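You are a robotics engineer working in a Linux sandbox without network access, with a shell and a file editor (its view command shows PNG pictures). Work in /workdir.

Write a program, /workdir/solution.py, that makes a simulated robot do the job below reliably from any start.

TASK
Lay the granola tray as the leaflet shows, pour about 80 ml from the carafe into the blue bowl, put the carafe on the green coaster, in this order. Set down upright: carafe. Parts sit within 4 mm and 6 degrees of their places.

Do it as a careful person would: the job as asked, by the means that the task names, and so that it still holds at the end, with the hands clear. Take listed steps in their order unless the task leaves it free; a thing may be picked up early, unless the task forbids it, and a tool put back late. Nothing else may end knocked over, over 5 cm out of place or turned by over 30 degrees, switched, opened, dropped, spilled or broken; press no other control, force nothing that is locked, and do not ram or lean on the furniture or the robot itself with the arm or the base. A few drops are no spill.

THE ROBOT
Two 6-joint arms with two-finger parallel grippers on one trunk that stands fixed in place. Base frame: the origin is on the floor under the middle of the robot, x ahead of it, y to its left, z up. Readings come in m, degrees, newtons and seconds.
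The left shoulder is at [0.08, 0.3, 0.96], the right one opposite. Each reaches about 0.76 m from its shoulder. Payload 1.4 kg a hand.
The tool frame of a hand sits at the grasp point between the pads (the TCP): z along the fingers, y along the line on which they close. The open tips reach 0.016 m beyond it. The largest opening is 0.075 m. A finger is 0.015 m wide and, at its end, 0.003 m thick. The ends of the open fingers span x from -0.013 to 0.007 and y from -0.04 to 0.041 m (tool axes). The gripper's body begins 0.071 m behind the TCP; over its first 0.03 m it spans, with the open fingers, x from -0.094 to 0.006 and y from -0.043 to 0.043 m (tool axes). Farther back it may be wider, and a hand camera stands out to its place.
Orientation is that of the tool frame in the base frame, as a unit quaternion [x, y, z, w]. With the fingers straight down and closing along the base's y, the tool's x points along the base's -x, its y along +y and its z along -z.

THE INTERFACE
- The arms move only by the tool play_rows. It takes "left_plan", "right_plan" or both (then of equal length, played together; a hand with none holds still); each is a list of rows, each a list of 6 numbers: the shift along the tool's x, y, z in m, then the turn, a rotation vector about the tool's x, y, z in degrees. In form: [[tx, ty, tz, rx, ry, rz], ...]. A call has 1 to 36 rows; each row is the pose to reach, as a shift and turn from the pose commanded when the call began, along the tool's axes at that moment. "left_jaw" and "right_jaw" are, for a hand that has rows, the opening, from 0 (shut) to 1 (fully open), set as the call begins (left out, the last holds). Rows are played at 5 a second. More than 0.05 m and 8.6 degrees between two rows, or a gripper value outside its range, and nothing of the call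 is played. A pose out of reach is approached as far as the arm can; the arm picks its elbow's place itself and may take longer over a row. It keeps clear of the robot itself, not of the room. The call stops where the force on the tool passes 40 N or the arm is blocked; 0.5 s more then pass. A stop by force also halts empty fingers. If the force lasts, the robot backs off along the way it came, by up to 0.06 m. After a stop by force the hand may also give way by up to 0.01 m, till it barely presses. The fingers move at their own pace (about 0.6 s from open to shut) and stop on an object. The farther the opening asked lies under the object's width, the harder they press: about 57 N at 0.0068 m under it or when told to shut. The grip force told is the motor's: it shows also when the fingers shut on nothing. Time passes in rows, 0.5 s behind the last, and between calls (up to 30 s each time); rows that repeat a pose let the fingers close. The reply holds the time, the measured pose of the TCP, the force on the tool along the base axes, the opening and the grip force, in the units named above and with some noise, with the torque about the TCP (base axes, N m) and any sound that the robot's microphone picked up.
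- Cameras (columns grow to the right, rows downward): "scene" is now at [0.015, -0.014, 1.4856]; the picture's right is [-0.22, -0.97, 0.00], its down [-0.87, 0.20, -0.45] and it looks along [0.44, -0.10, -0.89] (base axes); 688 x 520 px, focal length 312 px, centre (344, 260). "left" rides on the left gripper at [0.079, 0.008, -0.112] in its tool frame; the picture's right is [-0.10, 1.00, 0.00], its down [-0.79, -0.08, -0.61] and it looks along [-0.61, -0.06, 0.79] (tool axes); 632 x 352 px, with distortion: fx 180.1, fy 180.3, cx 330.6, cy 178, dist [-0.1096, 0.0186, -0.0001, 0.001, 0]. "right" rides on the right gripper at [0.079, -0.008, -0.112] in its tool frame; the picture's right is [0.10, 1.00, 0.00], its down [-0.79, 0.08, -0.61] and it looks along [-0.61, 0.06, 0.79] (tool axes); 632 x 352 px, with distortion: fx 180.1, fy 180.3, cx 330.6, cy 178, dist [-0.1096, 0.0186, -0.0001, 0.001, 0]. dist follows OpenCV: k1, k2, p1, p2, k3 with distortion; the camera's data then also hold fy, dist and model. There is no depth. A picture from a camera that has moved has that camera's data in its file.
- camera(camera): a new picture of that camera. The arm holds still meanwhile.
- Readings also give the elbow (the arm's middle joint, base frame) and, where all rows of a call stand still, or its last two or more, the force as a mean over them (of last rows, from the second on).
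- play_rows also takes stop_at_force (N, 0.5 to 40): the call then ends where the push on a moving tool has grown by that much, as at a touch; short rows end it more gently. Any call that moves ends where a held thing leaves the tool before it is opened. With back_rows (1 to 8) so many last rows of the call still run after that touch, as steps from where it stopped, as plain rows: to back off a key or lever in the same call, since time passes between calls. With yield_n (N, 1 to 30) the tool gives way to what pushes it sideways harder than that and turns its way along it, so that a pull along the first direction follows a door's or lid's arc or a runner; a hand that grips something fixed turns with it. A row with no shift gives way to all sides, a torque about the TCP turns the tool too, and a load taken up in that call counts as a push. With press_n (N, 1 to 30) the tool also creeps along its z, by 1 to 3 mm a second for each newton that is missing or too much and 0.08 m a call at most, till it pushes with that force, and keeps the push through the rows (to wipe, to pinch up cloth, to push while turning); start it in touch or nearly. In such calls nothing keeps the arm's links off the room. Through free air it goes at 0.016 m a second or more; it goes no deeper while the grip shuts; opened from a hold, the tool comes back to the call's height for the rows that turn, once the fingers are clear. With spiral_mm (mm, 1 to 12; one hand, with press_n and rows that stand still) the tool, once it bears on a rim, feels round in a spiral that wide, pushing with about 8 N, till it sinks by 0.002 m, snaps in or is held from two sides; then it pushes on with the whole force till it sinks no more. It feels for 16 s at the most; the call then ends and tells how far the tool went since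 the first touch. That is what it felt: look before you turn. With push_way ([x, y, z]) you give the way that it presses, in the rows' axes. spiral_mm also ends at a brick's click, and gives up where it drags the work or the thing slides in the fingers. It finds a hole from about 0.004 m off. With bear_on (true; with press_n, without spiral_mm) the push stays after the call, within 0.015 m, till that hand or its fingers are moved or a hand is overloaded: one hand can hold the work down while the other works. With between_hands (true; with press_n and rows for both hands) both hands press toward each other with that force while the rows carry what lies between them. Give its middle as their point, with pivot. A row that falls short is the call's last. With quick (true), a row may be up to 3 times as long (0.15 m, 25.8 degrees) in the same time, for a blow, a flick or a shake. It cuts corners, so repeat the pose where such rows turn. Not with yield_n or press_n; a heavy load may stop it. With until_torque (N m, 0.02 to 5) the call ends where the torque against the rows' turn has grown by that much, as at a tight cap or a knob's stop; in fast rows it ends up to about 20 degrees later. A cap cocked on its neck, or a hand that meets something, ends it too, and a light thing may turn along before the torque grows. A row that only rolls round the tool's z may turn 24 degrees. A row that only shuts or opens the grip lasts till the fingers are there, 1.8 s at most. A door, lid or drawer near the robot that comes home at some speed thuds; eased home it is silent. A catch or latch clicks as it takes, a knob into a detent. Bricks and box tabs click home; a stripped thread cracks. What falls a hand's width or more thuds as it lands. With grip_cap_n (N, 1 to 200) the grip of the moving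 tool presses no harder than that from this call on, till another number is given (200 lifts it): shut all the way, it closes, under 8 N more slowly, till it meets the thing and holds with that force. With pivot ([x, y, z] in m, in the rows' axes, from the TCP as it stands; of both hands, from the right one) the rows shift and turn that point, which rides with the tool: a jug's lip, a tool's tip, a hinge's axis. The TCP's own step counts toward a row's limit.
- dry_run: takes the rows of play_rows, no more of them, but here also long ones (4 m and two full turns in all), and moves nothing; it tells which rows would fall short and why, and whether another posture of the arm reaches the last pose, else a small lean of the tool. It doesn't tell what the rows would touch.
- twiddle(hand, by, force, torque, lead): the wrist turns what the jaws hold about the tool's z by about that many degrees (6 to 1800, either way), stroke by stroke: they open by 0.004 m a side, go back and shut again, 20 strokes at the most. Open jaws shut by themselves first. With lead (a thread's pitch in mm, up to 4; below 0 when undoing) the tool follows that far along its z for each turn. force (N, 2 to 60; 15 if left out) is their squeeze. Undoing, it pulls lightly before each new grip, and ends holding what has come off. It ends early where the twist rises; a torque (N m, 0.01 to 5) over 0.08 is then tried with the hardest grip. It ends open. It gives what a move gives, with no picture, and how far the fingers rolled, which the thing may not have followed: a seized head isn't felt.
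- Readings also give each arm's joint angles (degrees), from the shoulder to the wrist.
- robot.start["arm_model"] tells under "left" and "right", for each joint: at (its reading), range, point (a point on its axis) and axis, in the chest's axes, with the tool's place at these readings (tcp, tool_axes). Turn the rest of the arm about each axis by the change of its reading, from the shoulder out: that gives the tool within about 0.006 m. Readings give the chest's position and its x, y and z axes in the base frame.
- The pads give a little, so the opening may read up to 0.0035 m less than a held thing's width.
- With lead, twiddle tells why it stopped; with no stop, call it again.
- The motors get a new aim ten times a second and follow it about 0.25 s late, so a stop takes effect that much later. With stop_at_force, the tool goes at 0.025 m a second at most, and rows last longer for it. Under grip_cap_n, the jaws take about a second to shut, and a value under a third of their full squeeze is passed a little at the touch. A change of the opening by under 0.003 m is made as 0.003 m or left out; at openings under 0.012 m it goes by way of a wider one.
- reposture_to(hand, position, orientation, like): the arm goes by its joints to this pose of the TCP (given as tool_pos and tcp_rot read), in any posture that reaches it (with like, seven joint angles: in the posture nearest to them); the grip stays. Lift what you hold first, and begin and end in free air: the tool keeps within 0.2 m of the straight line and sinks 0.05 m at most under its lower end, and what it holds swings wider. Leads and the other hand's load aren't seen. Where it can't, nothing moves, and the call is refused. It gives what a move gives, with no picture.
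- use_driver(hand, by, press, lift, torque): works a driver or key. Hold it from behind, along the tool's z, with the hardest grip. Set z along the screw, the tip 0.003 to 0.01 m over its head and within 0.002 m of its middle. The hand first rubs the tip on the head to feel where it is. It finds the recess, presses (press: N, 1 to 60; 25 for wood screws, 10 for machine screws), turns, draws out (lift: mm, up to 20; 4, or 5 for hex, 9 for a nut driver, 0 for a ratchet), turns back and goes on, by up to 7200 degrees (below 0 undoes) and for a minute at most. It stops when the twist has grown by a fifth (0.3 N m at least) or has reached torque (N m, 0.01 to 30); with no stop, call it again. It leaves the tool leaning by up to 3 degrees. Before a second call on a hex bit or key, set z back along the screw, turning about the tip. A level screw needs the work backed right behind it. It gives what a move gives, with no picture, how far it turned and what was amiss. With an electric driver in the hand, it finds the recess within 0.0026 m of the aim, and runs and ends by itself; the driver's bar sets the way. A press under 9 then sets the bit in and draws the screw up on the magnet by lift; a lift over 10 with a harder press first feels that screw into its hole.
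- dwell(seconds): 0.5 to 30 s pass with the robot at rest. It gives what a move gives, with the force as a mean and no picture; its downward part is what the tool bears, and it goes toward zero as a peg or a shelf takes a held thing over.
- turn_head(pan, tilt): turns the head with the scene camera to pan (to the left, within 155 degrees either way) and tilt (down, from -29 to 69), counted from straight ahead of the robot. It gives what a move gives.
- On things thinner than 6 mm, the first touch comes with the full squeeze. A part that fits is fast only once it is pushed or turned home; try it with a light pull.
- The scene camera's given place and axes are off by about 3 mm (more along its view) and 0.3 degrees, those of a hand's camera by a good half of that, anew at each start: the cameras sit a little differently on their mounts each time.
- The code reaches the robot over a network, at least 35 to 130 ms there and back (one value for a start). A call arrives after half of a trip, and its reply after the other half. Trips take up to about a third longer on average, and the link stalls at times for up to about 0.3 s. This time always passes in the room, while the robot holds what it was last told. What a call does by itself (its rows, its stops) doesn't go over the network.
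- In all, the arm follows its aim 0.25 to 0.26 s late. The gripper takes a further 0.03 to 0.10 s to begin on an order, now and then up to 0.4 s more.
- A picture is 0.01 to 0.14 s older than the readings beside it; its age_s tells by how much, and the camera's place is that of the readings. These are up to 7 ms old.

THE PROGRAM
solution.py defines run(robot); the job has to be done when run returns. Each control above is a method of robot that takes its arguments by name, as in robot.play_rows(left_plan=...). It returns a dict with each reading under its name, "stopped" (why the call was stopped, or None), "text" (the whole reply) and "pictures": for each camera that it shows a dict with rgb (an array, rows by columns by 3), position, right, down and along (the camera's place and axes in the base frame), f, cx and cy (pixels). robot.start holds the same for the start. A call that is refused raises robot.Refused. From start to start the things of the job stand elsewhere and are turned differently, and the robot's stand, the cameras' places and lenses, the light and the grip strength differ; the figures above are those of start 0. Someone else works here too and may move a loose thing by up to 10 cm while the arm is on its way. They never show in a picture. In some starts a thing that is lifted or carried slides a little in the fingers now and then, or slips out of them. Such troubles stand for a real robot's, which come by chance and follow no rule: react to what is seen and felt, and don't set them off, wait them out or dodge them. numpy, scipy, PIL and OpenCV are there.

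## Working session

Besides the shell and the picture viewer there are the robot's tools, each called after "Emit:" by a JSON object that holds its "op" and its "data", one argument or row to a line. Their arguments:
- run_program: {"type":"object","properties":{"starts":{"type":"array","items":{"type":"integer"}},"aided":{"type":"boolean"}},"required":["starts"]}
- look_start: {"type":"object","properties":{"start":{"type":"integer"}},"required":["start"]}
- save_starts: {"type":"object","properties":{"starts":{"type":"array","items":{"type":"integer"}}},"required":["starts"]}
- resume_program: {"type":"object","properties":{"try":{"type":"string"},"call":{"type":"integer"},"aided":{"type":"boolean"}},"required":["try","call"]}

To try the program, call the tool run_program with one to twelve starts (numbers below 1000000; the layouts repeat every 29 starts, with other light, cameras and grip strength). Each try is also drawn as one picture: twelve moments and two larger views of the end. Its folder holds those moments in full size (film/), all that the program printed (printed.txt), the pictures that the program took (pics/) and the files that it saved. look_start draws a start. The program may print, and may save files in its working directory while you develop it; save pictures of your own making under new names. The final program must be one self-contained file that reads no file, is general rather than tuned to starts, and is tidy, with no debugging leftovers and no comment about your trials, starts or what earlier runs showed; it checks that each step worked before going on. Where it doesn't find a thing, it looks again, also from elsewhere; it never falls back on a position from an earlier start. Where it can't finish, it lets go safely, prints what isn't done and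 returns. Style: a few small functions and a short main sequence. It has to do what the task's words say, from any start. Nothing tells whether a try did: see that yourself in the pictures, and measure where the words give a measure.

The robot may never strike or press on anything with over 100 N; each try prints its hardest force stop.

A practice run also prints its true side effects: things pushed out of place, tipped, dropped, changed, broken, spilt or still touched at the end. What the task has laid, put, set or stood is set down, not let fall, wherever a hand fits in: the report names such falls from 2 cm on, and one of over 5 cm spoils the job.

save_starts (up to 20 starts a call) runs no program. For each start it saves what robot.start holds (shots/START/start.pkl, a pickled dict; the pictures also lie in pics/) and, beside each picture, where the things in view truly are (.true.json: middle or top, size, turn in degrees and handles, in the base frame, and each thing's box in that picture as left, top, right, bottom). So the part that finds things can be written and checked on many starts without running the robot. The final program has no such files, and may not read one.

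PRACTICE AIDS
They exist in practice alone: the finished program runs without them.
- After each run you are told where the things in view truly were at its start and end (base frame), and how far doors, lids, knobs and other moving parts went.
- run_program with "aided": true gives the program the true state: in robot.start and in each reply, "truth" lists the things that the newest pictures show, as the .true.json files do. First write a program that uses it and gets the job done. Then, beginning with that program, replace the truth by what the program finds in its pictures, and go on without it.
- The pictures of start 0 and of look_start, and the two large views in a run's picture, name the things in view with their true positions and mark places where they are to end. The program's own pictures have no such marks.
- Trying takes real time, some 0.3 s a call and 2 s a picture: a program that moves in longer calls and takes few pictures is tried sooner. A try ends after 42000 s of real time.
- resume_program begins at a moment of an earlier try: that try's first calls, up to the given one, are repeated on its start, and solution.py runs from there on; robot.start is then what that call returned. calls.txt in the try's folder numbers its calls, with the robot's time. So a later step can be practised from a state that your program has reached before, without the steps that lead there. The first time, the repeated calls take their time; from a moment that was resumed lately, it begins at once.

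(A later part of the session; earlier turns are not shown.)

```bash
cd /workdir/dev; wc parts/*; cat parts/10_geometry.py parts/20_things.py parts/30_seeing.py
```

```text
  158   943  6556 parts/10_geometry.py
  152  1167  8115 parts/20_things.py
  244  1496 12597 parts/30_seeing.py
   38   256  2000 parts/35_search.py
  161   938  8525 parts/40_arm.py
  124   883  6424 parts/50_plan.py
  185  1144  9659 parts/60_table.py
  176   817  7245 parts/70_handle.py
   92   637  4887 parts/80_pour.py
  111   503  4524 parts/90_main.py
 1441  8784 70532 total
"""Lays the granola tray, pours 80 ml into the bowl and sets the carafe on its coaster.

The scene camera finds the things. A Kalman filter lays their outlines on the edges in the
hand pictures, and so learns both where they are and how far the arms' readings are off.
Lengths are in metres, angles in radians, and a pose is a 4 x 4 matrix.
"""
import copy
import itertools
from contextlib import suppress
from dataclasses import dataclass

import cv2
import numpy as np
from numpy import degrees as deg, radians as rad
from numpy.linalg import inv, norm
from scipy.linalg import block_diag
from scipy.ndimage import gaussian_filter, gaussian_filter1d, maximum_filter1d, median_filter, uniform_filter1d
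from scipy.spatial import ConvexHull
from scipy.spatial.transform import Rotation

MM = 0.001
X, Y, Z = range(3)


class Trouble(Exception):
    """A step did not work."""


# ---------------------------------------------------------------- poses and shapes

def spin(axis, angle):
    cos, sin = np.cos(angle), np.sin(angle)
    i, j = (axis + 1) % 3, (axis + 2) % 3
    T = np.tile(np.eye(4), np.shape(angle) + (1, 1))
    T[..., i, i], T[..., i, j], T[..., j, i], T[..., j, j] = cos, -sin, sin, cos
    return T


def shift(x=0.0, y=0.0, z=0.0):
    offset = np.stack(np.broadcast_arrays(x, y, z), -1)
    T = np.tile(np.eye(4), offset.shape[:-1] + (1, 1))
    T[..., :3, 3] = offset
    return T


def pose(rotation, position):
    T = np.eye(4)
    T[:3, :3], T[:3, 3] = rotation.as_matrix(), position
    return T


def as_pose(twist):
    return pose(Rotation.from_rotvec(twist[3:]), twist[:3])


def as_twist(T):
    return np.r_[T[:3, 3], Rotation.from_matrix(T[:3, :3]).as_rotvec()]


def carry(T, points):
    return points @ np.swapaxes(T[..., :3, :3], -1, -2) + T[..., None, :3, 3]


def heading(T):
    return np.arctan2(T[1, 0], T[0, 0])


def slant(T):
    return np.arccos(np.clip(T[2, 2], -1, 1))


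def levelled(T, height):
    return shift(T[0, 3], T[1, 3], height) @ spin(Z, heading(T))


def lathe(*profile, at=(0, 0), count=36):
    """Rings of points, from (radius, height) pairs in mm."""
    turn = np.linspace(0, 2 * np.pi, count, endpoint=False)
    return MM * np.vstack([np.c_[at[0] + r * np.cos(turn), at[1] + r * np.sin(turn), np.full(count, z)]
                           for r, z in profile])


def frame(half_x, half_y, z, at=(0, 0), count=12):
    """Points round a level rectangle, from sizes in mm."""
    corners = np.array([(-1, -1, 1), (1, -1, 1), (1, 1, 1), (-1, 1, 1)]) * (half_x, half_y, z) + (*at, 0)
    return MM * np.linspace(corners, np.roll(corners, -1, 0), count, endpoint=False).reshape(-1, 3)


def block(*sections):
    """Corners of a convex piece, from sections (x from, x to, y from, y to, z) in mm."""
    return MM * np.array([(x, y, s[4]) for s in sections for x in s[:2] for y in s[2:4]])


# ---------------------------------------------------------------- the arms' build

UPPER_ARM, FOREARM, CRANK, WRIST, HAND, HAND_OFFSET = 0.264, 0.2522, rad(13.76), 0.0739, 0.1665, 0.0437
LOW, HIGH = rad([-100, -30, 35, -84, -84, -114]), rad([100, 112, 160, 84, 84, 114])
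FRICTION_LAG = rad([0.56, 1.5, 0.9, 0.92, 0.82, 0.83])      # how far each joint trails its command
BACKLASH = rad([0.16, 0.09, 0.03, 0.04, 0.1, 0.08])         # the part of this that the readings do not show
JOINT_SCATTER = rad([0.08, 0.25, 0.2, 0.2, 0.17, 0.2])      # how exactly a small step can be made
STIFFNESS = np.array([80, 80, 80, 10, 10, 10])              # N m per radian
BODY_MIDDLE, BODY_REACH = (0, 0, 0.93), (0.16, 0.42, 0.08)
WIDEST = 0.075
FINGER = [block((-7, 7, 0, 3, 16), (-13, 7, 0, 5.5, 9), (-48, 7, 0, 17, -25)),
          block((-48, 7, 0, 17, -25), (-90, 7, 0, 26, -43), (-90, 7, 0, 26, -62))]
PALM = [block((-94, 7, -50, 50, -62), (-94, 7, -45, 45, -105)),
        block((-78, -10, -34, 34, -105), (-95, 10, -50, 50, -230)),
        block((-15, 102, -20, 20, -106), (-15, 102, -20, 20, -136))]


def forward(base, joints):
    swing, shoulder, elbow, pitch, yaw, roll = np.moveaxis(joints, -1, 0)
    return (shift(*base) @ spin(Z, swing) @ shift(0.02) @ spin(Y, shoulder) @ shift(z=UPPER_ARM)
            @ spin(Y, elbow - CRANK) @ shift(z=FOREARM) @ spin(Y, pitch + CRANK) @ shift(z=WRIST)
            @ spin(X, yaw) @ spin(Z, roll) @ shift(HAND_OFFSET, 0, HAND))


def inverse(base, T):
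    x, y, z = np.moveaxis((T @ [-HAND_OFFSET, 0, -HAND, 1])[..., :3] - base, -1, 0)
    swing = np.arctan2(y, x)
    R = spin(Z, -swing) @ T
    tip = np.arctan2(R[..., 0, 2], R[..., 2, 2]) % (2 * np.pi)
    out, up = np.hypot(x, y) - 0.02 - WRIST * np.sin(tip), z - WRIST * np.cos(tip)
    bend = np.arccos(np.clip((out**2 + up**2 - UPPER_ARM**2 - FOREARM**2) / (2 * UPPER_ARM * FOREARM), -1, 1))
    shoulder = np.arctan2(out, up) - np.arctan2(FOREARM * np.sin(bend), UPPER_ARM + FOREARM * np.cos(bend))
    return np.stack([swing, shoulder, bend + CRANK, tip - shoulder - bend - CRANK,
                     -np.arcsin(np.clip(R[..., 1, 2], -1, 1)), np.arctan2(R[..., 1, 0], R[..., 1, 1])], -1)


def slack(base, joints):
    """How far an arm is from its joints' ends and, with 4 mm for a degree, from the robot's own body."""
    outside = np.abs(carry(forward(base, joints), np.vstack(PALM)) - BODY_MIDDLE) - BODY_REACH
    return np.minimum(np.minimum(joints - LOW, HIGH - joints).min(-1), rad(outside.max(-1).min(-1) / (4 * MM)))


def gripper(opening):
    """The hand as convex pieces in the tool frame."""
    return [(piece + (0, opening / 2, 0)) * (1, side, 1) for piece in FINGER for side in (1, -1)] + PALM


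def clearance(tools, pieces, points):
    """For each tool pose, how near the pieces that ride with it come to any of the points."""
    gaps = np.full(len(tools), 1.0)
    planes = [np.unique(ConvexHull(piece).equations.round(5), axis=0).astype(np.float32) for piece in pieces]
    for i, local in enumerate(carry(inv(tools), points).astype(np.float32)):
        local = local[norm(local - (0, 0, -0.06), axis=1) < 0.22]
        if len(local):
            gaps[i] = min((local @ plane[:, :3].T + plane[:, 3]).max(1).min() for plane in planes)
    return gaps


def grips(spots, leans, tilts=(0,), turns=(0,), bite=8):
    """Tool poses that close on a spot (mm) of a thing, this far (mm) beyond the grasp point."""
    return np.array([shift(*np.multiply(spot, MM)) @ spin(Z, rad(turn)) @ spin(X, rad(tilt))
                     @ spin(Y, rad(180 - lean)) @ shift(2 * MM, 0, -bite * MM)
                     for spot, lean, tilt, turn in itertools.product(spots, leans, tilts, turns)])


# ---------------------------------------------------------------- the things

TABLE, START_HEIGHT, FLOOR = 0.74, 0.7435, 8 * MM     # FLOOR: the tray's, above the table
ANY_EDGE, DARK_LINE, WOOD_BEGINS = "any edge", "dark line", "wood begins"

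# A tone is log brightness, log red/green and log green/blue. These are middle and spread, against the table's;
# the oats are measured against what lies round them.
SHADE, REDNESS = np.float32((-0.7, 0.06, 0.12)), np.float32((0.08, 1, 0))     # shade does not change the redness
COLOURS = {"white": ((0.1, 0.05, -0.03), (0.6, 0.045, 0.07)),
           "wood": ((-0.4, 0.29, 0.39), (0.8, 0.13, 0.16)),
           "cork": ((-0.7, -0.3, 0.17), (0.7, 0.14, 0.12)),
           "blue": ((0, -0.17, -0.24), (1.2, 0.16, 0.15)),
           "oats": ((-1.1, 0.2, 0.38), (0.8, 0.14, 0.22)),
           "green": ((-0.6, -0.54, 0.37), (0.9, 0.24, 0.2)),
           "steel": ((-0.9, 0.03, -0.03), (0.6, 0.1, 0.13)),
           "syrup": ((-1.2, 0.53, 0.4), (0.6, 0.2, 0.3))}


def on_tray(x, y, z=0, turn=0):
    return shift(x * MM, y * MM, FLOOR + z * MM) @ spin(Z, rad(turn))


# The places that the leaflet shows, in the tray's frame.
BOWL_PLACE, POT_PLACE, SPOON_PLACE = on_tray(-6, 12), on_tray(-108, 68), on_tray(108, 0, turn=90)
CLUSTER_PLACES = [on_tray(-6, 31.6, 4), on_tray(-23, 2.2, 4), on_tray(11, 2.2, 4)]
COASTER = on_tray(-100, -65, 4)
MILK_DEPTH = 20 * MM    # from the bowl's foot, once it is poured


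def spread(across, up, tilt, turn):
    """Standard deviations of a pose, from mm and degrees."""
    return np.r_[across * MM, across * MM, up * MM, rad([tilt, tilt, turn])]


def turns(*degrees):
    return spin(Z, rad(np.arange(*degrees)))


@dataclass
class Outline:
    """A convex piece of a thing, and how the tone changes from outside it to inside."""
    points: np.ndarray
    step: object
    rough: float = 0.2 * MM
    side: int = 0           # 1 or -1: only the half toward or away from the camera shows
    top: float = np.inf     # nothing shows above this height


@dataclass(eq=False)
class Kind:
    name: str
    solid: np.ndarray       # points on its surface; the origin is the middle of its foot
    outlines: list
    marks: list             # (points, colour, weight) that tell it in a picture; a round one first
    least: float            # the score that its marks have to reach
    headings: np.ndarray = None     # the turns to try in a search, unless it is round
    grips: np.ndarray = None        # the best first
    width: float = 0.0      # between the pads
    opening: float = 0.0    # of the fingers to take it
    parting: float = 0.016  # how far they part to leave it
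    squeeze: float = 0.0    # N
    weight: float = 0.0     # N
    play: tuple = (1.5, 3, 4, 3)    # how it may shift in the fingers, as for spread()
    rests: tuple = ()       # where it can wait on the tray for another grip or the other hand


def dots(*profile, at=(0, 0)):
    return lathe(*profile, at=at, count=10)


def oval_bar(*sections):
    """Points round oval sections (x, half width, half thickness, height) in mm."""
    turn = np.linspace(0, 2 * np.pi, 12, endpoint=False)
    return MM * np.vstack([np.c_[np.full(12, x), w * np.cos(turn), z + t * np.sin(turn)] for x, w, t, z in sections])


def leaflet_kind():
    sheet = lambda points: carry(spin(Y, rad(-70)) @ shift(141 * MM), points)
    page = np.vstack([frame(141 * share, 210 * share, 0) for share in (1, 0.8, 0.6, 0.4)])
    margin, beside = (sheet(frame(141 + out, 210 + out, 0)) for out in (-5, 10))
    low = margin[:, Z] < 0.1    # higher up, the wall behind it is white too
    marks = [(margin[low], "white", 0.8), (beside[low], "white", -0.8), (sheet(frame(100, 150, 0)), DARK_LINE, 1)]
    return Kind("leaflet", sheet(page), [], marks, 0.7, turns(-16, 17, 2))


def tray_kind():
    box, coaster = np.r_[frame(150, 115, 0), frame(150, 115, 20)], (-100, -65)
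    solid = np.r_[frame(147, 112, 20, count=30), frame(26, 109, 14, (108, 0), count=24)]
    outlines = [Outline(box, WOOD_BEGINS), Outline(lathe((40, 8.5), (40, 12), at=coaster), (0, -0.6, -0.2))]
    marks = [(dots((33, 12), at=coaster), "cork", 0.3), (frame(142, 107, 15, count=8), "wood", 0.7),
             (frame(160, 125, 10, count=8), "wood", -0.7)]
    return Kind("tray", solid, outlines, marks, 0.62, turns(0, 360, 3))


def bowl_kind():
    body = lathe((41, 0.7), (46.7, 8), (49, 18), (52, 30), (54, 40), (59.8, 47.3))
    marks = [(dots((53, 47), (45, 47)), "blue", 1), (lathe((66, 45), count=20), "blue", -0.7)]
    rim = grips([(0, 52, 30)], (20, 10, 30, 40, 50), [-16], bite=0)
    both = np.stack([rim, np.diag([1, -1, 1, 1]) @ rim @ np.diag([1, -1, 1, 1])], 1).reshape(-1, 4, 4)
    inside = lathe((38, 5), (43, 11), (46, 20), (49, 30), (52, 40), (55, 47))
    return Kind("bowl", np.r_[body, inside], [Outline(body, (0, -0.11, -0.11), 0.6 * MM)], marks, 0.45,
                grips=both, width=4 * MM, opening=40 * MM, parting=34 * MM, squeeze=40, weight=0.9)


def cluster_kind():
    body = lathe((12.7, 1), (14.9, 6), (11.7, 13), (5.7, 21.8), count=16)
    marks = [(dots((9, 12), (4, 12)), "oats", 1), (dots((22, 12), (27, 12)), "oats", -1.5)]
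    return Kind("cluster", body, [Outline(body, (0, 0.2, 0.35), 1.2 * MM)], marks, 0.74,
                grips=grips([(0, 0, 13)], (15, 22, 8, 28, 34, 40), bite=6.5), width=28 * MM, opening=39 * MM,
                parting=7 * MM, squeeze=4, play=(1.5, 2, 2, 0), rests=[COASTER])


def spoon_kind():
    handle = oval_bar((-98.5, 4, 2, 5.4), (-92.5, 10.8, 5.6, 5.4), (-50, 10.9, 7.3, 9), (10.7, 8.6, 6.3, 15.6))
    head = lathe((20.7, 10), (12.4, 2.4)) * (1.46, 1, 1) + (68.3 * MM, 0, 0)
    marks = [(dots((5, 9), at=(-44, 0)), "green", 0.1), (frame(48, 5, 9, (-44, 0), 5), "green", 0.65),
             (frame(63, 19, 9, (-44, 0), 5), "green", -0.5), (dots((12, 8), at=(70, 0)), "steel", 0.25)]
    outlines = [Outline(handle, (0, -0.35, 0.05), 0.7 * MM), Outline(head, ANY_EDGE, 0.7 * MM)]
    leans, middle, tail = (20, 10, 30, 0, 40, -10), (-22, 0, 11.5), (-55, 0, 11)
    upright = grips([middle, tail], leans, (0,), (0, 180), bite=9)
    tilted = grips([middle], leans, (8, -8), (0, 180), bite=9)      # the tail lies too low: it would roll
    return Kind("spoon", np.r_[handle, head], outlines, marks, 0.55, turns(0, 360, 3), grips=np.r_[upright, tilted],
                width=21 * MM, opening=33 * MM, parting=11 * MM, squeeze=25, weight=0.3,
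                rests=[on_tray(x, y, z, turn + back) for back in (0, 180)
                       for x, y, z, turn in ((-32, -82, 2, 0), (-106, 0, 4, 90), (-100, -4, 4, 105))])


def pot_kind():
    body, mouth = lathe((22.3, 1.8), (22.4, 15), (22.5, 30), (22.5, 42.5)), lathe((18.3, 44))
    outlines = [Outline(body, ANY_EDGE), Outline(mouth, (0, 0.5, 0.3), side=1), Outline(mouth, (-0.4, 0, 0), side=-1)]
    marks = [(dots((8, 38), (3, 38)), "syrup", 0.6), (dots((22, 44)), "white", 0.4)]
    return Kind("pot", body, outlines, marks, 0.62, grips=grips([(0, 0, 27)], (25, 35, 15, 45, 52), bite=2),
                width=45 * MM, opening=62 * MM, squeeze=20, weight=0.7, rests=[COASTER])


def carafe_kind():
    body = lathe((26, 0), (26, 25), (25.5, 50), (24.5, 75), (20, 95), (20, 112))
    lip, milk = lathe((18.7, 111.3)), lathe((25, 4), (25, 20))
    glass = lathe((25.6, 0.2), (26.3, 1.5), (26.3, 8), (26.3, 76))
    outlines = [Outline(lip, DARK_LINE), Outline(glass, ANY_EDGE, 0.6 * MM, top=74 * MM),
                Outline(milk, ANY_EDGE, top=4.7 * MM)]
    marks = [(lathe((19, 111), count=24), DARK_LINE, 0.9), (dots((11, 111), (28, 111)), DARK_LINE, -0.6),
             (dots((12, 12), (12, 35)), "white", 0.4), (dots((12, 12), (12, 35)), DARK_LINE, -1)]
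    return Kind("carafe", body, outlines, marks, 0.7, grips=grips([(0, 0, 62)], (60, 55, 65, 50), bite=2),
                width=50 * MM, opening=WIDEST, parting=26 * MM, squeeze=45, weight=2.6, play=(1.1, 0.4, 0.5, 0),
                rests=[on_tray(40, -78)])


LEAFLET, TRAY, BOWL, CLUSTER = leaflet_kind(), tray_kind(), bowl_kind(), cluster_kind()
SPOON, POT, CARAFE = spoon_kind(), pot_kind(), carafe_kind()


# ---------------------------------------------------------------- seeing

class Belief:
    """One Gaussian over all errors: of the arms, of the cameras and of the things' poses."""

    def __init__(self):
        self.mean, self.cov = np.zeros(0), np.zeros((0, 0))

    def add(self, sigma):
        part = np.arange(len(sigma)) + len(self.mean)
        self.mean, self.cov = np.pad(self.mean, (0, len(sigma))), np.pad(self.cov, (0, len(sigma)))
        self.forget(part, sigma)
        return part

    def forget(self, part, sigma, keep=0.0):
        self.mean[part] *= keep
        self.cov[part] *= keep
        self.cov[:, part] *= keep
        self.cov[part, part] += np.square(sigma) * (1 - keep**2)


class Thing:
    def __init__(self, belief, kind):
        self.belief, self.kind, self.error = belief, kind, belief.add(np.zeros(6))
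        self.anchor = self.holder = self.origin = None
        self.blanks = []        # where a hand went for it in vain
        self.fumbled = False    # whether it stayed behind when the hand last rose

    def put(self, at, sigma, holder=None):
        self.anchor, self.holder = at if holder is None else inv(holder.pose()) @ at, holder
        self.belief.forget(self.error, np.zeros(6))
        self.loosen(sigma)

    def loosen(self, sigma):
        self.belief.cov[self.error, self.error] += np.square(sigma) * (1, 1, 1, 1, 1, self.kind.headings is not None)

    def pose(self, state=None):
        state = self.belief.mean if state is None else state
        own = self.anchor @ as_pose(state[self.error])
        return own if self.holder is None else self.holder.pose(state) @ own

    def within(self, other):
        return inv(other.pose()) @ self.pose()

    def distance(self, point):
        return norm(self.pose()[:2, 3] - point[:2])

    def points(self):
        return carry(self.pose(), self.kind.solid)

    def pieces(self):
        return [carry(self.pose(), outline.points) for outline in self.kind.outlines]


def tone_of(rgb):
    logs = np.log(cv2.GaussianBlur(rgb, (0, 0), 0.7) + 6)
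    return np.dstack([logs.mean(2), -np.diff(logs, axis=2)])


def camera_pose(picture):
    axes = np.column_stack([picture[name] for name in ("right", "down", "along")])
    return pose(Rotation.from_matrix(axes), picture["position"])


class View:
    """A picture, with a function that gives the camera's pose from the errors that it depends on."""

    def __init__(self, picture, belief, pose_of, errors, hidden_by=()):
        self.belief, self.pose_of, self.errors = belief, pose_of, errors
        self.focal = np.array([picture["f"], picture.get("fy", picture["f"])])
        self.centre, self.lens = np.array([picture["cx"], picture["cy"]]), picture.get("dist", np.zeros(5))
        self.rgb = picture["rgb"].astype(np.float32)
        self.tone, self.blur = tone_of(self.rgb), 0.5
        self.free = np.pad(np.ones(np.subtract(self.rgb.shape[:2], 4), np.float32), 2) * ~self.covered(hidden_by)

    def pose(self):
        return self.pose_of(self.belief.mean)

    def pixels(self, points, camera=None):
        local = carry(inv(self.pose() if camera is None else camera), points)
        x, y = np.moveaxis(local[..., :2] / np.maximum(local[..., 2:], MM), -1, 0)
        k1, k2, p1, p2, k3 = self.lens
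        r = x * x + y * y
        gain = 1 + r * (k1 + r * (k2 + r * k3))
        bent = np.stack([x * gain + 2 * p1 * x * y + p2 * (r + 2 * x * x),
                         y * gain + 2 * p2 * x * y + p1 * (r + 2 * y * y)], -1)
        return np.clip(bent * self.focal + self.centre, -3000, 3000)

    @staticmethod
    def sample(image, pixels):
        return cv2.remap(image, pixels.astype(np.float32), None, cv2.INTER_LINEAR)

    def silhouette(self, points, camera):
        """Points 3 pixels apart on the outline of a convex piece, and its normals in the picture."""
        local = carry(inv(camera), points)
        ahead = local[:, 2] > 0.25 * norm(local[:, :2], axis=1)
        if ahead.sum() < 3:
            return np.zeros((0, 3)), np.zeros((0, 2))
        flat = (1000 * local[ahead, :2] / local[ahead, 2:]).astype(np.float32)
        corners = points[ahead][cv2.convexHull(flat, returnPoints=False)[:, 0]]
        loop = np.linspace(corners, np.roll(corners, -1, 0), 8, endpoint=False, axis=1).reshape(-1, 3)
        loop = np.r_[loop, loop[:1]]
        way = np.r_[0, np.cumsum(np.clip(norm(np.diff(self.pixels(loop, camera), axis=0), axis=1), 1e-6, 100))]
        stations = np.arange(0, way[-1], min(3, way[-1] / 24))
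        before, rim, after = (np.column_stack([np.interp(stations + d, way, c, period=way[-1]) for c in loop.T])
                              for d in (-1.5, 0, 1.5))
        du, dv = (self.pixels(after, camera) - self.pixels(before, camera)).T
        return rim, np.c_[dv, -du] / (np.hypot(du, dv)[:, None] + 1e-9)

    def covered(self, pieces):
        mask = np.zeros(self.rgb.shape[:2], np.uint8)
        for piece in pieces:
            rim = self.silhouette(piece, self.pose())[0]
            if len(rim):
                cv2.fillPoly(mask, [self.pixels(rim).round().astype(np.int32)], 1)
        return mask > 0

    def without(self, hidden):
        view = copy.copy(self)
        view.free = self.free * ~hidden
        return view

    def speckled(self):
        """The picture with only its speckled patches, brown on white. Nothing else tells oats from wood."""
        corners = np.float32(cv2.cornerHarris(self.tone[..., 0], 4, 3, 0.04) > 1.2e-6)
        disc = cv2.getStructuringElement(cv2.MORPH_ELLIPSE, (9, 9))
        patches = cv2.morphologyEx(cv2.GaussianBlur(corners, (0, 0), 1.5), cv2.MORPH_OPEN, disc)
        view = copy.copy(self)
        view.rgb = 200 - np.clip(2.5 * patches - 1.25, 0, 1)[..., None] * np.float32((115, 133, 157))
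        view.tone, view.blur = tone_of(view.rgb), 2
        return view

    def contrast(self, tone, step, pixels, normals, reach):
        """How well the tones along each normal show a step, at each offset."""
        inside, middle, outside = tone[:, 4:-12], tone[:, 8:-8], tone[:, 12:-4]
        if step == DARK_LINE:
            return (np.minimum(inside, outside) - middle)[..., 0] / 0.15
        if step == ANY_EDGE:
            return norm((inside - outside) * (1, 2, 2), axis=2) / 0.2
        if step == WOOD_BEGINS:
            beyond = pixels[:, None] + np.arange(0, reach + 12, 2)[:, None] * normals[:, None]
            ground = uniform_filter1d(self.sample(self.tone, beyond) @ REDNESS, 3).min(1, keepdims=True)
            return (np.minimum(inside @ REDNESS, ground + 0.22) - outside @ REDNESS) / 0.17
        return (inside - outside) @ step / np.dot(step, step)

    def edges(self, pixels, normals, step, reach):
        """How far along each normal the best edge lies, and how well it shows (0 to 1)."""
        offsets = np.arange(-reach - 4, reach + 4.1, 0.5)
        line = pixels[:, None] + offsets[:, None] * normals[:, None]
        across = (normals[:, ::-1] * (-1, 1))[:, None]
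        tone, rgb = (sum(self.sample(image, line + k * across) for k in (-1, 0, 1)) / 3
                     for image in (self.tone, self.rgb))
        tone = uniform_filter1d(tone, 3, axis=1)
        match = self.contrast(tone, step, pixels, normals, reach)
        match *= uniform_filter1d(self.sample(self.free, line), 15, axis=1)[:, 8:-8] > 0.99
        best = np.argmax(np.tanh(match) * (1 - 0.4 * (offsets[8:-8] / (reach + 2))**2), 1)
        each = np.arange(len(best))
        if step == DARK_LINE:
            sharp = gaussian_filter1d(tone[..., 0], 1.5, axis=1, order=2)
        else:
            inner, outer = rgb[each, best + 4] + 1, rgb[each, best + 12] + 1
            shade = 1 if step == ANY_EDGE else ((outer * inner).sum(1) / (inner * inner).sum(1))[:, None]
            sharp = np.einsum("ntc,nc->nt", gaussian_filter1d(rgb, 1, axis=1, order=1), outer - shade * inner)
        near = best[:, None] + 8 + np.arange(-3, 4)
        sharp = np.take_along_axis(sharp, near, 1)
        peak = np.maximum(sharp - 0.6 * sharp.max(1, keepdims=True), 0) + 1e-9
        return (peak * offsets[near]).sum(1) / peak.sum(1), np.clip(2.5 * match[each, best] - 0.75, 0, 1)

    def matches(self, outlines, camera, reach):
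        """Rows of: outline point, normal, edge pixel, strength, scatter in pixels, outline number."""
        rows = [np.zeros((0, 10))]
        for number, outline in enumerate(outlines):
            points, normals = self.silhouette(outline.points, camera)
            if len(points) == 0:
                continue
            pixels = self.pixels(points, camera)
            outward = points[:, :2] - outline.points[:, :2].mean(0)
            facing = outward @ camera[:2, 3] / (norm(outward, axis=1) * norm(camera[:2, 3]) + 1e-9)
            shown = (self.sample(self.free, pixels[None])[0] > 0.99) & (points[:, Z] < outline.top)
            shown &= outline.side * (facing - 0.35 * outline.side) >= 0
            if shown.any():
                points, normals, pixels = points[shown], normals[shown], pixels[shown]
                offset, strength = self.edges(pixels, normals, outline.step, reach)
                scatter = np.hypot(self.blur, outline.rough * self.focal[0] / norm(points - camera[:3, 3], axis=1))
                rows.append(np.c_[points, normals, pixels + offset[:, None] * normals, strength, scatter,
                                  np.full(len(points), number)])
        return np.vstack(rows)

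    def slopes(self, points, camera, moves):
        """The pixels of points, and how they change with the errors that move the camera."""
        here = self.pixels(points, camera)
        changes = [self.pixels(points, camera @ as_pose(nudge)) - here for nudge in 1e-5 * np.eye(6)]
        return here, np.stack(changes, -1) / 1e-5 @ moves

    def fit(self, thing, least=0.33):
        """Lays the thing's outlines on the picture. Where enough of them fit, the belief learns from it.

        Tells whether they did, or gives None where too little of the thing could show.
        """
        belief, outlines, active = self.belief, thing.kind.outlines, np.r_[self.errors, thing.error]
        camera = lambda state: inv(thing.pose(state)) @ self.pose_of(state)
        state, prior = belief.mean, belief.cov[np.ix_(active, active)]
        nudges = 1e-5 * np.eye(len(state))[active]
        moves = np.array([as_twist(inv(camera(state)) @ camera(state + nudge)) for nudge in nudges]).T / 1e-5
        here, slope = self.slopes(np.vstack([outline.points for outline in outlines]), camera(state), moves)
        shown = self.sample(self.free, here[None])[0] > 0.99
        if not shown.any():
            return None
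        doubt = np.median(np.sqrt(np.einsum("nij,jk,nik->n", slope, prior, slope))[shown])
        for reach in np.geomspace(np.clip(2 * doubt + 2, 4, 30), 3, 4 if doubt < 8 else 7).round():
            rows = self.matches(outlines, camera(state), reach)
            if len(rows) < 16:
                return None
            here, slope = self.slopes(rows[:, :3], camera(state), moves)
            pull, info, good = weigh(rows, here, slope, prior, (state - belief.mean)[active], reach)
            state = belief.mean + belief.cov[:, active] @ pull
        if good.sum() < max(9, least * len(rows)):
            return False
        learned = belief.cov[:, active] @ info @ belief.cov[active]
        belief.mean, belief.cov = state, belief.cov - (learned + learned.T) / 2
        return True


def weigh(rows, here, slope, prior, start, reach):
    """A Kalman step in which stray edges count little and each outline may swell a bit.

    Gives the pull and the information on the errors, and how well each edge agrees.
    """
    normals, strength, scatter, size = rows[:, 3:5], rows[:, 7], rows[:, 8], len(prior)
    swell = rows[:, 9:] == np.unique(rows[:, 9])
    design = np.c_[np.einsum("ni,nij->nj", normals, slope), swell]
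    joint = block_diag(prior, *(0.7 * scatter @ swell / swell.sum(0))**2)
    step = np.pad(start, (0, len(joint) - size))
    target = ((rows[:, 5:7] - here) * normals).sum(1) + design @ step
    for width in np.geomspace(reach / 2, max(reach / 8, 0.5), 4):
        scale = np.maximum(width, 1.5 * scatter)
        weight = 0.4 * strength / (1 + ((target - design @ step) / scale)**2)**2 / scale**2
        info = design.T @ (weight[:, None] * design)
        gain = inv(np.eye(len(joint)) + info @ joint)
        pull = gain @ design.T @ (weight * target)
        step = joint @ pull
    return pull[:size], (gain @ info)[:size, :size], strength * (np.abs(target - design @ step) < 2 * scatter)
```

```bash
cd /workdir/dev; cat parts/35_search.py parts/40_arm.py parts/50_plan.py
```

```text
def area(x_from, x_to, y_from, y_to, z):
    """A grid of points at one height."""
    x, y = np.meshgrid(np.arange(x_from, x_to, 3.5 * MM), np.arange(y_from, y_to, 3.5 * MM))
    return np.dstack([x, y, np.full_like(x, z)])


def likeness(view, colour, cast):
    """For each pixel, how well it matches a colour (0 to 1)."""
    if colour == DARK_LINE:
        dark = cv2.morphologyEx(view.tone[..., 0], cv2.MORPH_BLACKHAT, np.ones((5, 5), np.uint8))
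        return view.free * np.tanh(dark / 0.15)
    if colour == "oats":
        size = 2 * int(0.05 * view.focal[0] / (view.pose()[Z, 3] - TABLE)) + 1
        cast = tone_of(cv2.medianBlur(view.rgb.astype(np.uint8), size).astype(np.float32))
    middle, width = np.float32(COLOURS[colour])
    shades = (0, 0.5, 1) if colour == "white" else (0,)
    misses = [np.square(np.square((view.tone - cast - middle - shade * SHADE) / width)).sum(2) for shade in shades]
    return view.free * np.exp(-0.5 * np.min(misses, 0))


def search(view, kind, cast, spots, favour):
    """The score and pose of the best match for a kind of thing on a grid of spots; `favour` adds to their scores."""
    maps = {colour: likeness(view, colour, cast) for _, colour, _ in kind.marks}
    centre = kind.marks[0][0].mean(0) * (1, 1, 0)

    def score(marks, places, turn):
        return sum(view.sample(maps[colour], view.pixels(places + turn[:, :3, :3] @ (point - centre)))
                   * weight / len(points) for points, colour, weight in marks for point in points)

    rough = score(kind.marks[:1] if kind in (TRAY, SPOON) else kind.marks, spots, np.eye(4)[None])
    best = np.argsort(-rough - favour, axis=None)[:800]
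    places = spots.reshape(-1, 3)[best]
    headings = np.eye(4)[None] if kind.headings is None else kind.headings
    scores = score(kind.marks, places[:, None], headings) + favour.ravel()[best, None]
    i, j = np.unravel_index(scores.argmax(), scores.shape)
    return scores[i, j], shift(*places[i]) @ headings[j] @ shift(*-centre)


# ---------------------------------------------------------------- moving

FLEX = spread(1.5, 1.5, 0.35, 0.35)     # the part of an arm's error that changes with its posture


def gap(start, end):
    """Shift and turn from one pose to another, along the base's axes."""
    return np.r_[end[:3, 3] - start[:3, 3], as_twist(end @ inv(start))[3:]]


def strides(start, end, length, turn):
    """How many steps of this length and turn lie between two poses."""
    way = gap(start, end)
    return max(norm(way[:3]) / length, norm(way[3:]) / turn)


class Arm:
    """Moves to true poses: it makes up for the errors of the readings and for the joints' friction."""

    def __init__(self, robot, belief, side, pair):
        self.robot, self.belief, self.side, self.pair = robot, belief, side, pair
        self.base = np.add(robot.start["arm_model"][side]["point"][0][:2] + [0], robot.start["chest position"])
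        self.zero = belief.add(rad([1.5, 1.5, 1.5, 3, 3, 3]))
        self.stand = belief.add(spread(8, 8, 0.7, 0))
        self.flex = belief.add(FLEX)
        self.mount_error = belief.add(spread(1.2, 2, 0.15, 0.15))
        self.joints, self.lash = np.zeros(6), np.zeros(6)
        self.load = np.zeros(4)     # the middle of what is held, in the tool frame, times its weight
        self.start_from(robot.start)
        self.mount = inv(self.command) @ camera_pose(robot.start["pictures"][side])
        self.parking = rad([70 * np.sign(self.base[Y]), 0, 95, 70, 0, 0])
        self.calibrated = False

    def read(self, reply):
        self.opening = reply[self.side + "_opening"]
        return pose(Rotation.from_quat(reply[self.side + "_tcp_rot"]), reply[self.side + "_tool_pos"])

    def note(self, reply):
        joints = inverse(self.base, self.read(reply))
        lead = self.aim - joints
        self.lash = np.where(np.abs(lead) > 0.4 * FRICTION_LAG, np.sign(lead) * BACKLASH, self.lash)
        self.belief.forget(self.flex, FLEX, keep=0.995 * np.exp(-norm(joints - self.lash - self.joints) / 1.2))
        self.joints = joints - self.lash

    def start_from(self, reply):
        """At the start and after a stop, the robot takes the measured pose for the command."""
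        self.command = self.read(reply)
        self.aim = inverse(self.base, self.command)
        self.note(reply)

    def pose(self, state=None, joints=None):
        state, joints = self.belief.mean if state is None else state, self.joints if joints is None else joints
        shoulder = shift(*self.base) @ as_pose(state[self.stand])
        return shoulder @ forward(np.zeros(3), joints + state[self.zero]) @ as_pose(state[self.flex])

    def joints_for(self, tool):
        state = self.belief.mean
        shoulder = shift(*self.base) @ as_pose(state[self.stand])
        return inverse(np.zeros(3), inv(shoulder) @ tool @ inv(as_pose(state[self.flex]))) - state[self.zero]

    def look(self):
        """A picture from the hand, taken once the arm is at rest."""
        for _ in range(4):
            picture = self.robot.camera(camera=self.side)["pictures"][self.side]
            expected = forward(self.base, self.joints + self.lash) @ self.mount
            if strides(expected, camera_pose(picture), 2 * MM, rad(0.45)) < 1:
                break
            self.note(self.robot.dwell(seconds=0.5))
        camera = lambda state: self.pose(state) @ self.mount @ as_pose(state[self.mount_error])
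        return View(picture, self.belief, camera, np.r_[self.zero, self.stand, self.flex, self.mount_error],
                    [carry(self.pose(), piece) for piece in gripper(self.opening)[:5]])

    def sag(self, joints):
        """How far the load bends each joint."""
        energy = (forward(self.base, joints + 1e-4 * np.eye(7, 6)) @ self.load)[:, Z]
        return (energy[:6] - energy[6]) / 1e-4 / STIFFNESS

    def play(self, aims, **options):
        commands = forward(self.base, np.array([aim + self.sag(aim) for aim in aims]))
        rows = [as_twist(inv(self.command) @ command) * np.repeat([1, deg(1)], 3) for command in commands]
        try:
            reply = self.robot.play_rows(**{self.side + "_plan": np.array(rows).tolist()}, **options)
        except self.robot.Refused as refusal:
            raise Trouble(f"a move was refused: {refusal}") from refusal
        self.command, self.aim = commands[-1], aims[-1]
        self.note(reply)
        if reply["stopped"]:
            for arm in self.pair:
                arm.start_from(reply)
            raise Trouble(f"the {self.side} arm was stopped: {reply['stopped']}")
        if "out of reach" in reply["text"] and np.abs(self.aim - self.joints).max() > rad(4):
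            position, turn, angles = (reply[f"{self.side}_{name}"] for name in ("tool_pos", "tcp_rot", "joint angles"))
            with suppress(self.robot.Refused):
                self.robot.reposture_to(hand=self.side, position=position, orientation=turn, like=angles)
            self.start_from(reply)
            raise Trouble(f"the {self.side} arm fell short")

    def jaw(self, opening, **options):
        self.play([self.aim] * 3, **{self.side + "_jaw": min(opening / WIDEST, 1)}, **options)

    def let_loose(self, opening):
        self.load = np.zeros(4)
        self.jaw(opening)

    def send(self, aims):
        """Commands these joint angles one after another, in rows that are short enough."""
        steps = [inverse(self.base, self.command) - self.sag(self.aim)]     # the load may have changed
        for aim in aims:
            rows = strides(*forward(self.base, np.array([steps[-1], aim])), 42 * MM, rad(7.5))
            steps += list(np.linspace(steps[-1], aim, int(rows) + 2)[1:])
        steps = steps[1:] + steps[-1:] * 2
        for first in range(0, len(steps), 36):
            self.play(steps[first:first + 36])

    def follow(self, path):
        """Goes through these joint angles, with each command ahead of its joint by the lag."""
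        at, lead, aims = self.joints, np.zeros(6), []
        for joints in path:
            moving = np.abs(joints - at) > rad(0.1)
            at, lead = np.where(moving, joints, at), np.where(moving, np.sign(joints - at) * FRICTION_LAG, lead)
            aims.append(at + lead)
        self.send(aims)

    def nudge(self, step):
        """A small step. A joint that goes on its way keeps its lag; one that turns back rather falls short."""
        way, lead = np.sign(step), self.aim - self.joints
        lag = np.clip(way * lead, 0.8 * FRICTION_LAG, 1.8 * FRICTION_LAG)
        self.send([self.joints + np.where(way, step + way * lag, 0.5 * lead)])

    def glide(self, *corners, pace=20 * MM):
        """Goes through these joint angles, easing in and out; the pace is the length of a row."""
        if slack(self.base, corners[-1]) < rad(-4):
            raise Trouble(f"the {self.side} arm cannot reach")
        corners = np.clip([self.joints, *corners], LOW - rad(2), HIGH + rad(2))
        tools = forward(self.base, corners)
        way = np.cumsum([0] + [strides(a, b, pace, pace / 0.3) + 1e-6 for a, b in zip(tools, tools[1:])])
        time = np.linspace(0, 1, int(way[-1] + np.sqrt(2 * way[-1])) + 2)[1:]
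        stations = way[-1] * time**2 * (3 - 2 * time)
        self.follow(np.column_stack([np.interp(stations, way, angles) for angles in corners.T]))

    def move(self, tool, pace=20 * MM):
        self.glide(self.joints_for(tool), pace=pace)

    def settle(self, target, tolerance, point=np.eye(4)):
        """Brings a point that rides with the tool to the target, by small steps of as few joints as will do."""
        misses = [np.inf] * 3
        for _ in range(10):
            here = self.pose() @ point
            miss = gap(here, target) / tolerance
            misses.append(norm(miss))
            slopes = np.array([gap(here, moved @ point) / tolerance
                               for moved in self.pose(joints=self.joints + 1e-4 * np.eye(6))]).T / 1e-4
            steps = np.array([chosen * np.linalg.lstsq(slopes * chosen, miss, rcond=1e-3)[0]
                              for chosen in itertools.product((0, 1), repeat=6)])
            scatter = np.hypot((steps != 0) * JOINT_SCATTER, 0.2 * steps) * norm(slopes, axis=0)
            left = norm(miss - steps @ slopes.T, axis=1)**2 + norm(scatter, axis=1)**2
            if norm(miss) < 1 or norm(miss) > 0.9 * misses[-4] or left.min() > 0.8 * norm(miss)**2:
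                return
            self.nudge(np.clip(self.joints + steps[left.argmin()], LOW - rad(2), HIGH + rad(2)) - self.joints)


# ---------------------------------------------------------------- planning

ROUND = turns(0, 360, 10)
LIP_RADIUS, LIP_HEIGHT = 19 * MM, 112 * MM


def hover(tools, share=1.0):
    """Where the hand waits above a grip."""
    return shift(z=share * 50 * MM) @ tools @ shift(z=share * -35 * MM)


def strain(arm, stages, pieces, obstacles):
    """What it costs to pass each row of tool poses: more near the joints' ends and near obstacles."""
    room = slack(arm.base, arm.joints_for(stages)).min(1)
    costs, within = np.full(len(stages), np.inf), room > rad(2)
    gaps = clearance(stages[within, 0], pieces, obstacles)
    costs[within] = 6 * np.exp(-room[within] / rad(6)) + 5 * np.exp(-gaps / (3 * MM))
    return costs


def grip_costs(arm, kind, at, obstacles, taking):
    """For each of a kind's grips, the cost to take or leave it here and the side of a round thing that suits best."""
    opening = kind.opening + 4 * MM if taking else kind.width + kind.parting + MM
    sides = ROUND if kind.headings is None else ROUND[:1]
    tools = (at @ sides[:, None] @ kind.grips).reshape(-1, 4, 4)
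    stages = np.stack([tools, hover(tools), shift(z=60 * MM) @ tools], 1)
    costs = strain(arm, stages, gripper(opening), obstacles).reshape(len(sides), -1)
    return costs.min(0) + np.linspace(0, 0.4, len(kind.grips)), sides[costs.argmin(0)]


def first_leg(arms, kind, places, obstacles):
    """The cheapest way from the first place to the last, by any others.

    Gives its cost and, of its first leg, the arm, the grip and the thing's pose at the end.
    """
    takes = [[grip_costs(arm, kind, place, obstacles, True) for arm in arms] for place in places[:-1]]
    leaves = [[grip_costs(arm, kind, place, obstacles, False) for arm in arms] for place in places[1:]]
    to_take, to_leave = (np.array([[cost for cost, _ in row] for row in rows]) for rows in (takes, leaves))
    legs = to_take[:, None] + to_leave + 2
    rest = np.r_[np.full(len(places) - 2, np.inf), 0]
    for _ in range(2):
        rest[:-1] = (legs[1:].min((2, 3)) + rest).min(1)
    total = legs[0] + rest[:, None, None]
    stop, hand, grip = np.unravel_index(total.argmin(), total.shape)
    taken, left = takes[0][hand][1][grip], leaves[stop][hand][1][grip]
    return total.min(), arms[hand], taken @ kind.grips[grip], places[stop + 1] @ left @ inv(taken)


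def cluster_places(arms, tray):
    """The clusters' places, in the order that leaves the fingers most room in the bowl."""
    def cost(order):
        obstacles, total = carry(tray @ BOWL_PLACE, BOWL.solid), 0
        for place in order:
            total += min(grip_costs(arm, CLUSTER, tray @ place, obstacles, False)[0].min() for arm in arms)
            obstacles = np.r_[obstacles, carry(tray @ place, CLUSTER.solid)]
        return total

    return min(itertools.permutations(CLUSTER_PLACES), key=cost)


def viewpoint(arm, point, stance, obstacles):
    """A tool pose from which the hand's camera sees a point, as near to a stance as the arm can stand.

    A stance is the slope and the turn of the line of sight in degrees, and its length in mm.
    """
    changes = np.array(list(itertools.product(range(-24, 25, 6), range(-45, 46, 15), (-30, 0, 30), (-14, -7, 0))))
    slope, turn, distance, off_fingers = (changes + (*stance, 25)).T
    tools = (shift(*point) @ spin(Z, np.arctan2(*(point - arm.base)[1::-1]) + rad(turn)) @ spin(Y, rad(180 - slope))
             @ shift(z=-distance * MM) @ spin(Y, rad(off_fingers)) @ shift(*-arm.mount[:3, 3]))
    costs = strain(arm, tools[:, None], gripper(WIDEST), obstacles[::3] + (0, 0, 20 * MM))
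    if costs.min() == np.inf:
        raise Trouble(f"the {arm.side} hand cannot get there to look")
    return tools[np.argmin(costs + norm(changes / (12, 25, 40, 20), axis=1))]


def lift_over(tools, pieces, obstacles, margin):
    """How far each tool pose has to rise to clear the obstacles."""
    lift, blocked = np.zeros(len(tools)), np.full(len(tools), True)
    while blocked.any():
        gaps = np.full(len(tools), np.inf)
        gaps[blocked] = clearance((shift(z=lift) @ tools)[blocked], pieces, obstacles)
        blocked = gaps < margin
        lift += 4 * MM * blocked
    return lift


def route(arm, goal, pieces, obstacles, level=None):
    """Joint angles along a low, clear way to a tool pose. A frame that rides with the tool can be kept level."""
    start, end = arm.pose(), arm.joints_for(goal)
    share = np.linspace(0, 1, int(strides(start, goal, 25 * MM, rad(8))) + 3)
    tools = arm.pose(joints=arm.joints + share[:, None] * (end - arm.joints))
    if level is not None:
        tools = np.array([levelled(tool @ level, 0) @ inv(level) for tool in tools])
    line, ways = goal[:3, 3] - start[:3, 3], []
    aside = np.cross(line, (0, 0, 1)) / (norm(line[:2]) + 0.05)
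    margin = np.minimum(5 + 60 * np.sin(np.pi * share), 16) * MM
    for bow in (0, 0.06, -0.06, 0.12, -0.12):
        tools[:, :3, 3] = start[:3, 3] + np.outer(share, line) + bow * np.outer(np.sin(np.pi * share), aside)
        lift = maximum_filter1d(lift_over(tools, pieces, obstacles, margin), 3)
        path = arm.joints_for(shift(z=lift) @ tools)
        ways.append((lift.max() + 0.15 * abs(bow) + max(rad(3) - slack(arm.base, path).min(), 0), [*path, end]))
        if ways[-1][0] < 20 * MM:
            break
    return min(ways, key=lambda way: way[0])[1]


def tipped(bowl, way, side, tilts):
    """Poses of the carafe with its lip over the bowl's middle. It pours toward `way`, over its own `side`."""
    return (shift(*bowl[:3, 3]) @ spin(Z, way) @ shift(z=60 * MM) @ spin(Y, tilts)
            @ shift(-LIP_RADIUS, 0, -LIP_HEIGHT) @ spin(Z, -side))


def pour_plan(arm, grip, bowl, obstacles):
    """The cheapest way to pour with this grip: its cost, the way that the milk runs and the carafe's side."""
    tilts, ways, options = rad([90, 70, 50, 25, 0]), rad(np.arange(0, 360, 10)), []
    rise, pieces = shift(z=np.cos(tilts) * 110 * MM), gripper(CARAFE.width)
    stream = bowl[:3, 3] + MM * np.linspace((0, 0, 60), (15, 0, 10), 8)
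    for side in rad(np.arange(-60, 61, 15)):
        dry = clearance(tipped(bowl, 0, side, tilts[:3]) @ grip, pieces, stream).min()
        costs = strain(arm, rise @ tipped(bowl, ways[:, None], side, tilts) @ grip, pieces, obstacles)
        options.append((costs.min() + 5 * np.exp((8 * MM - dry) / (3 * MM)), ways[costs.argmin()], side))
    return min(options)
```

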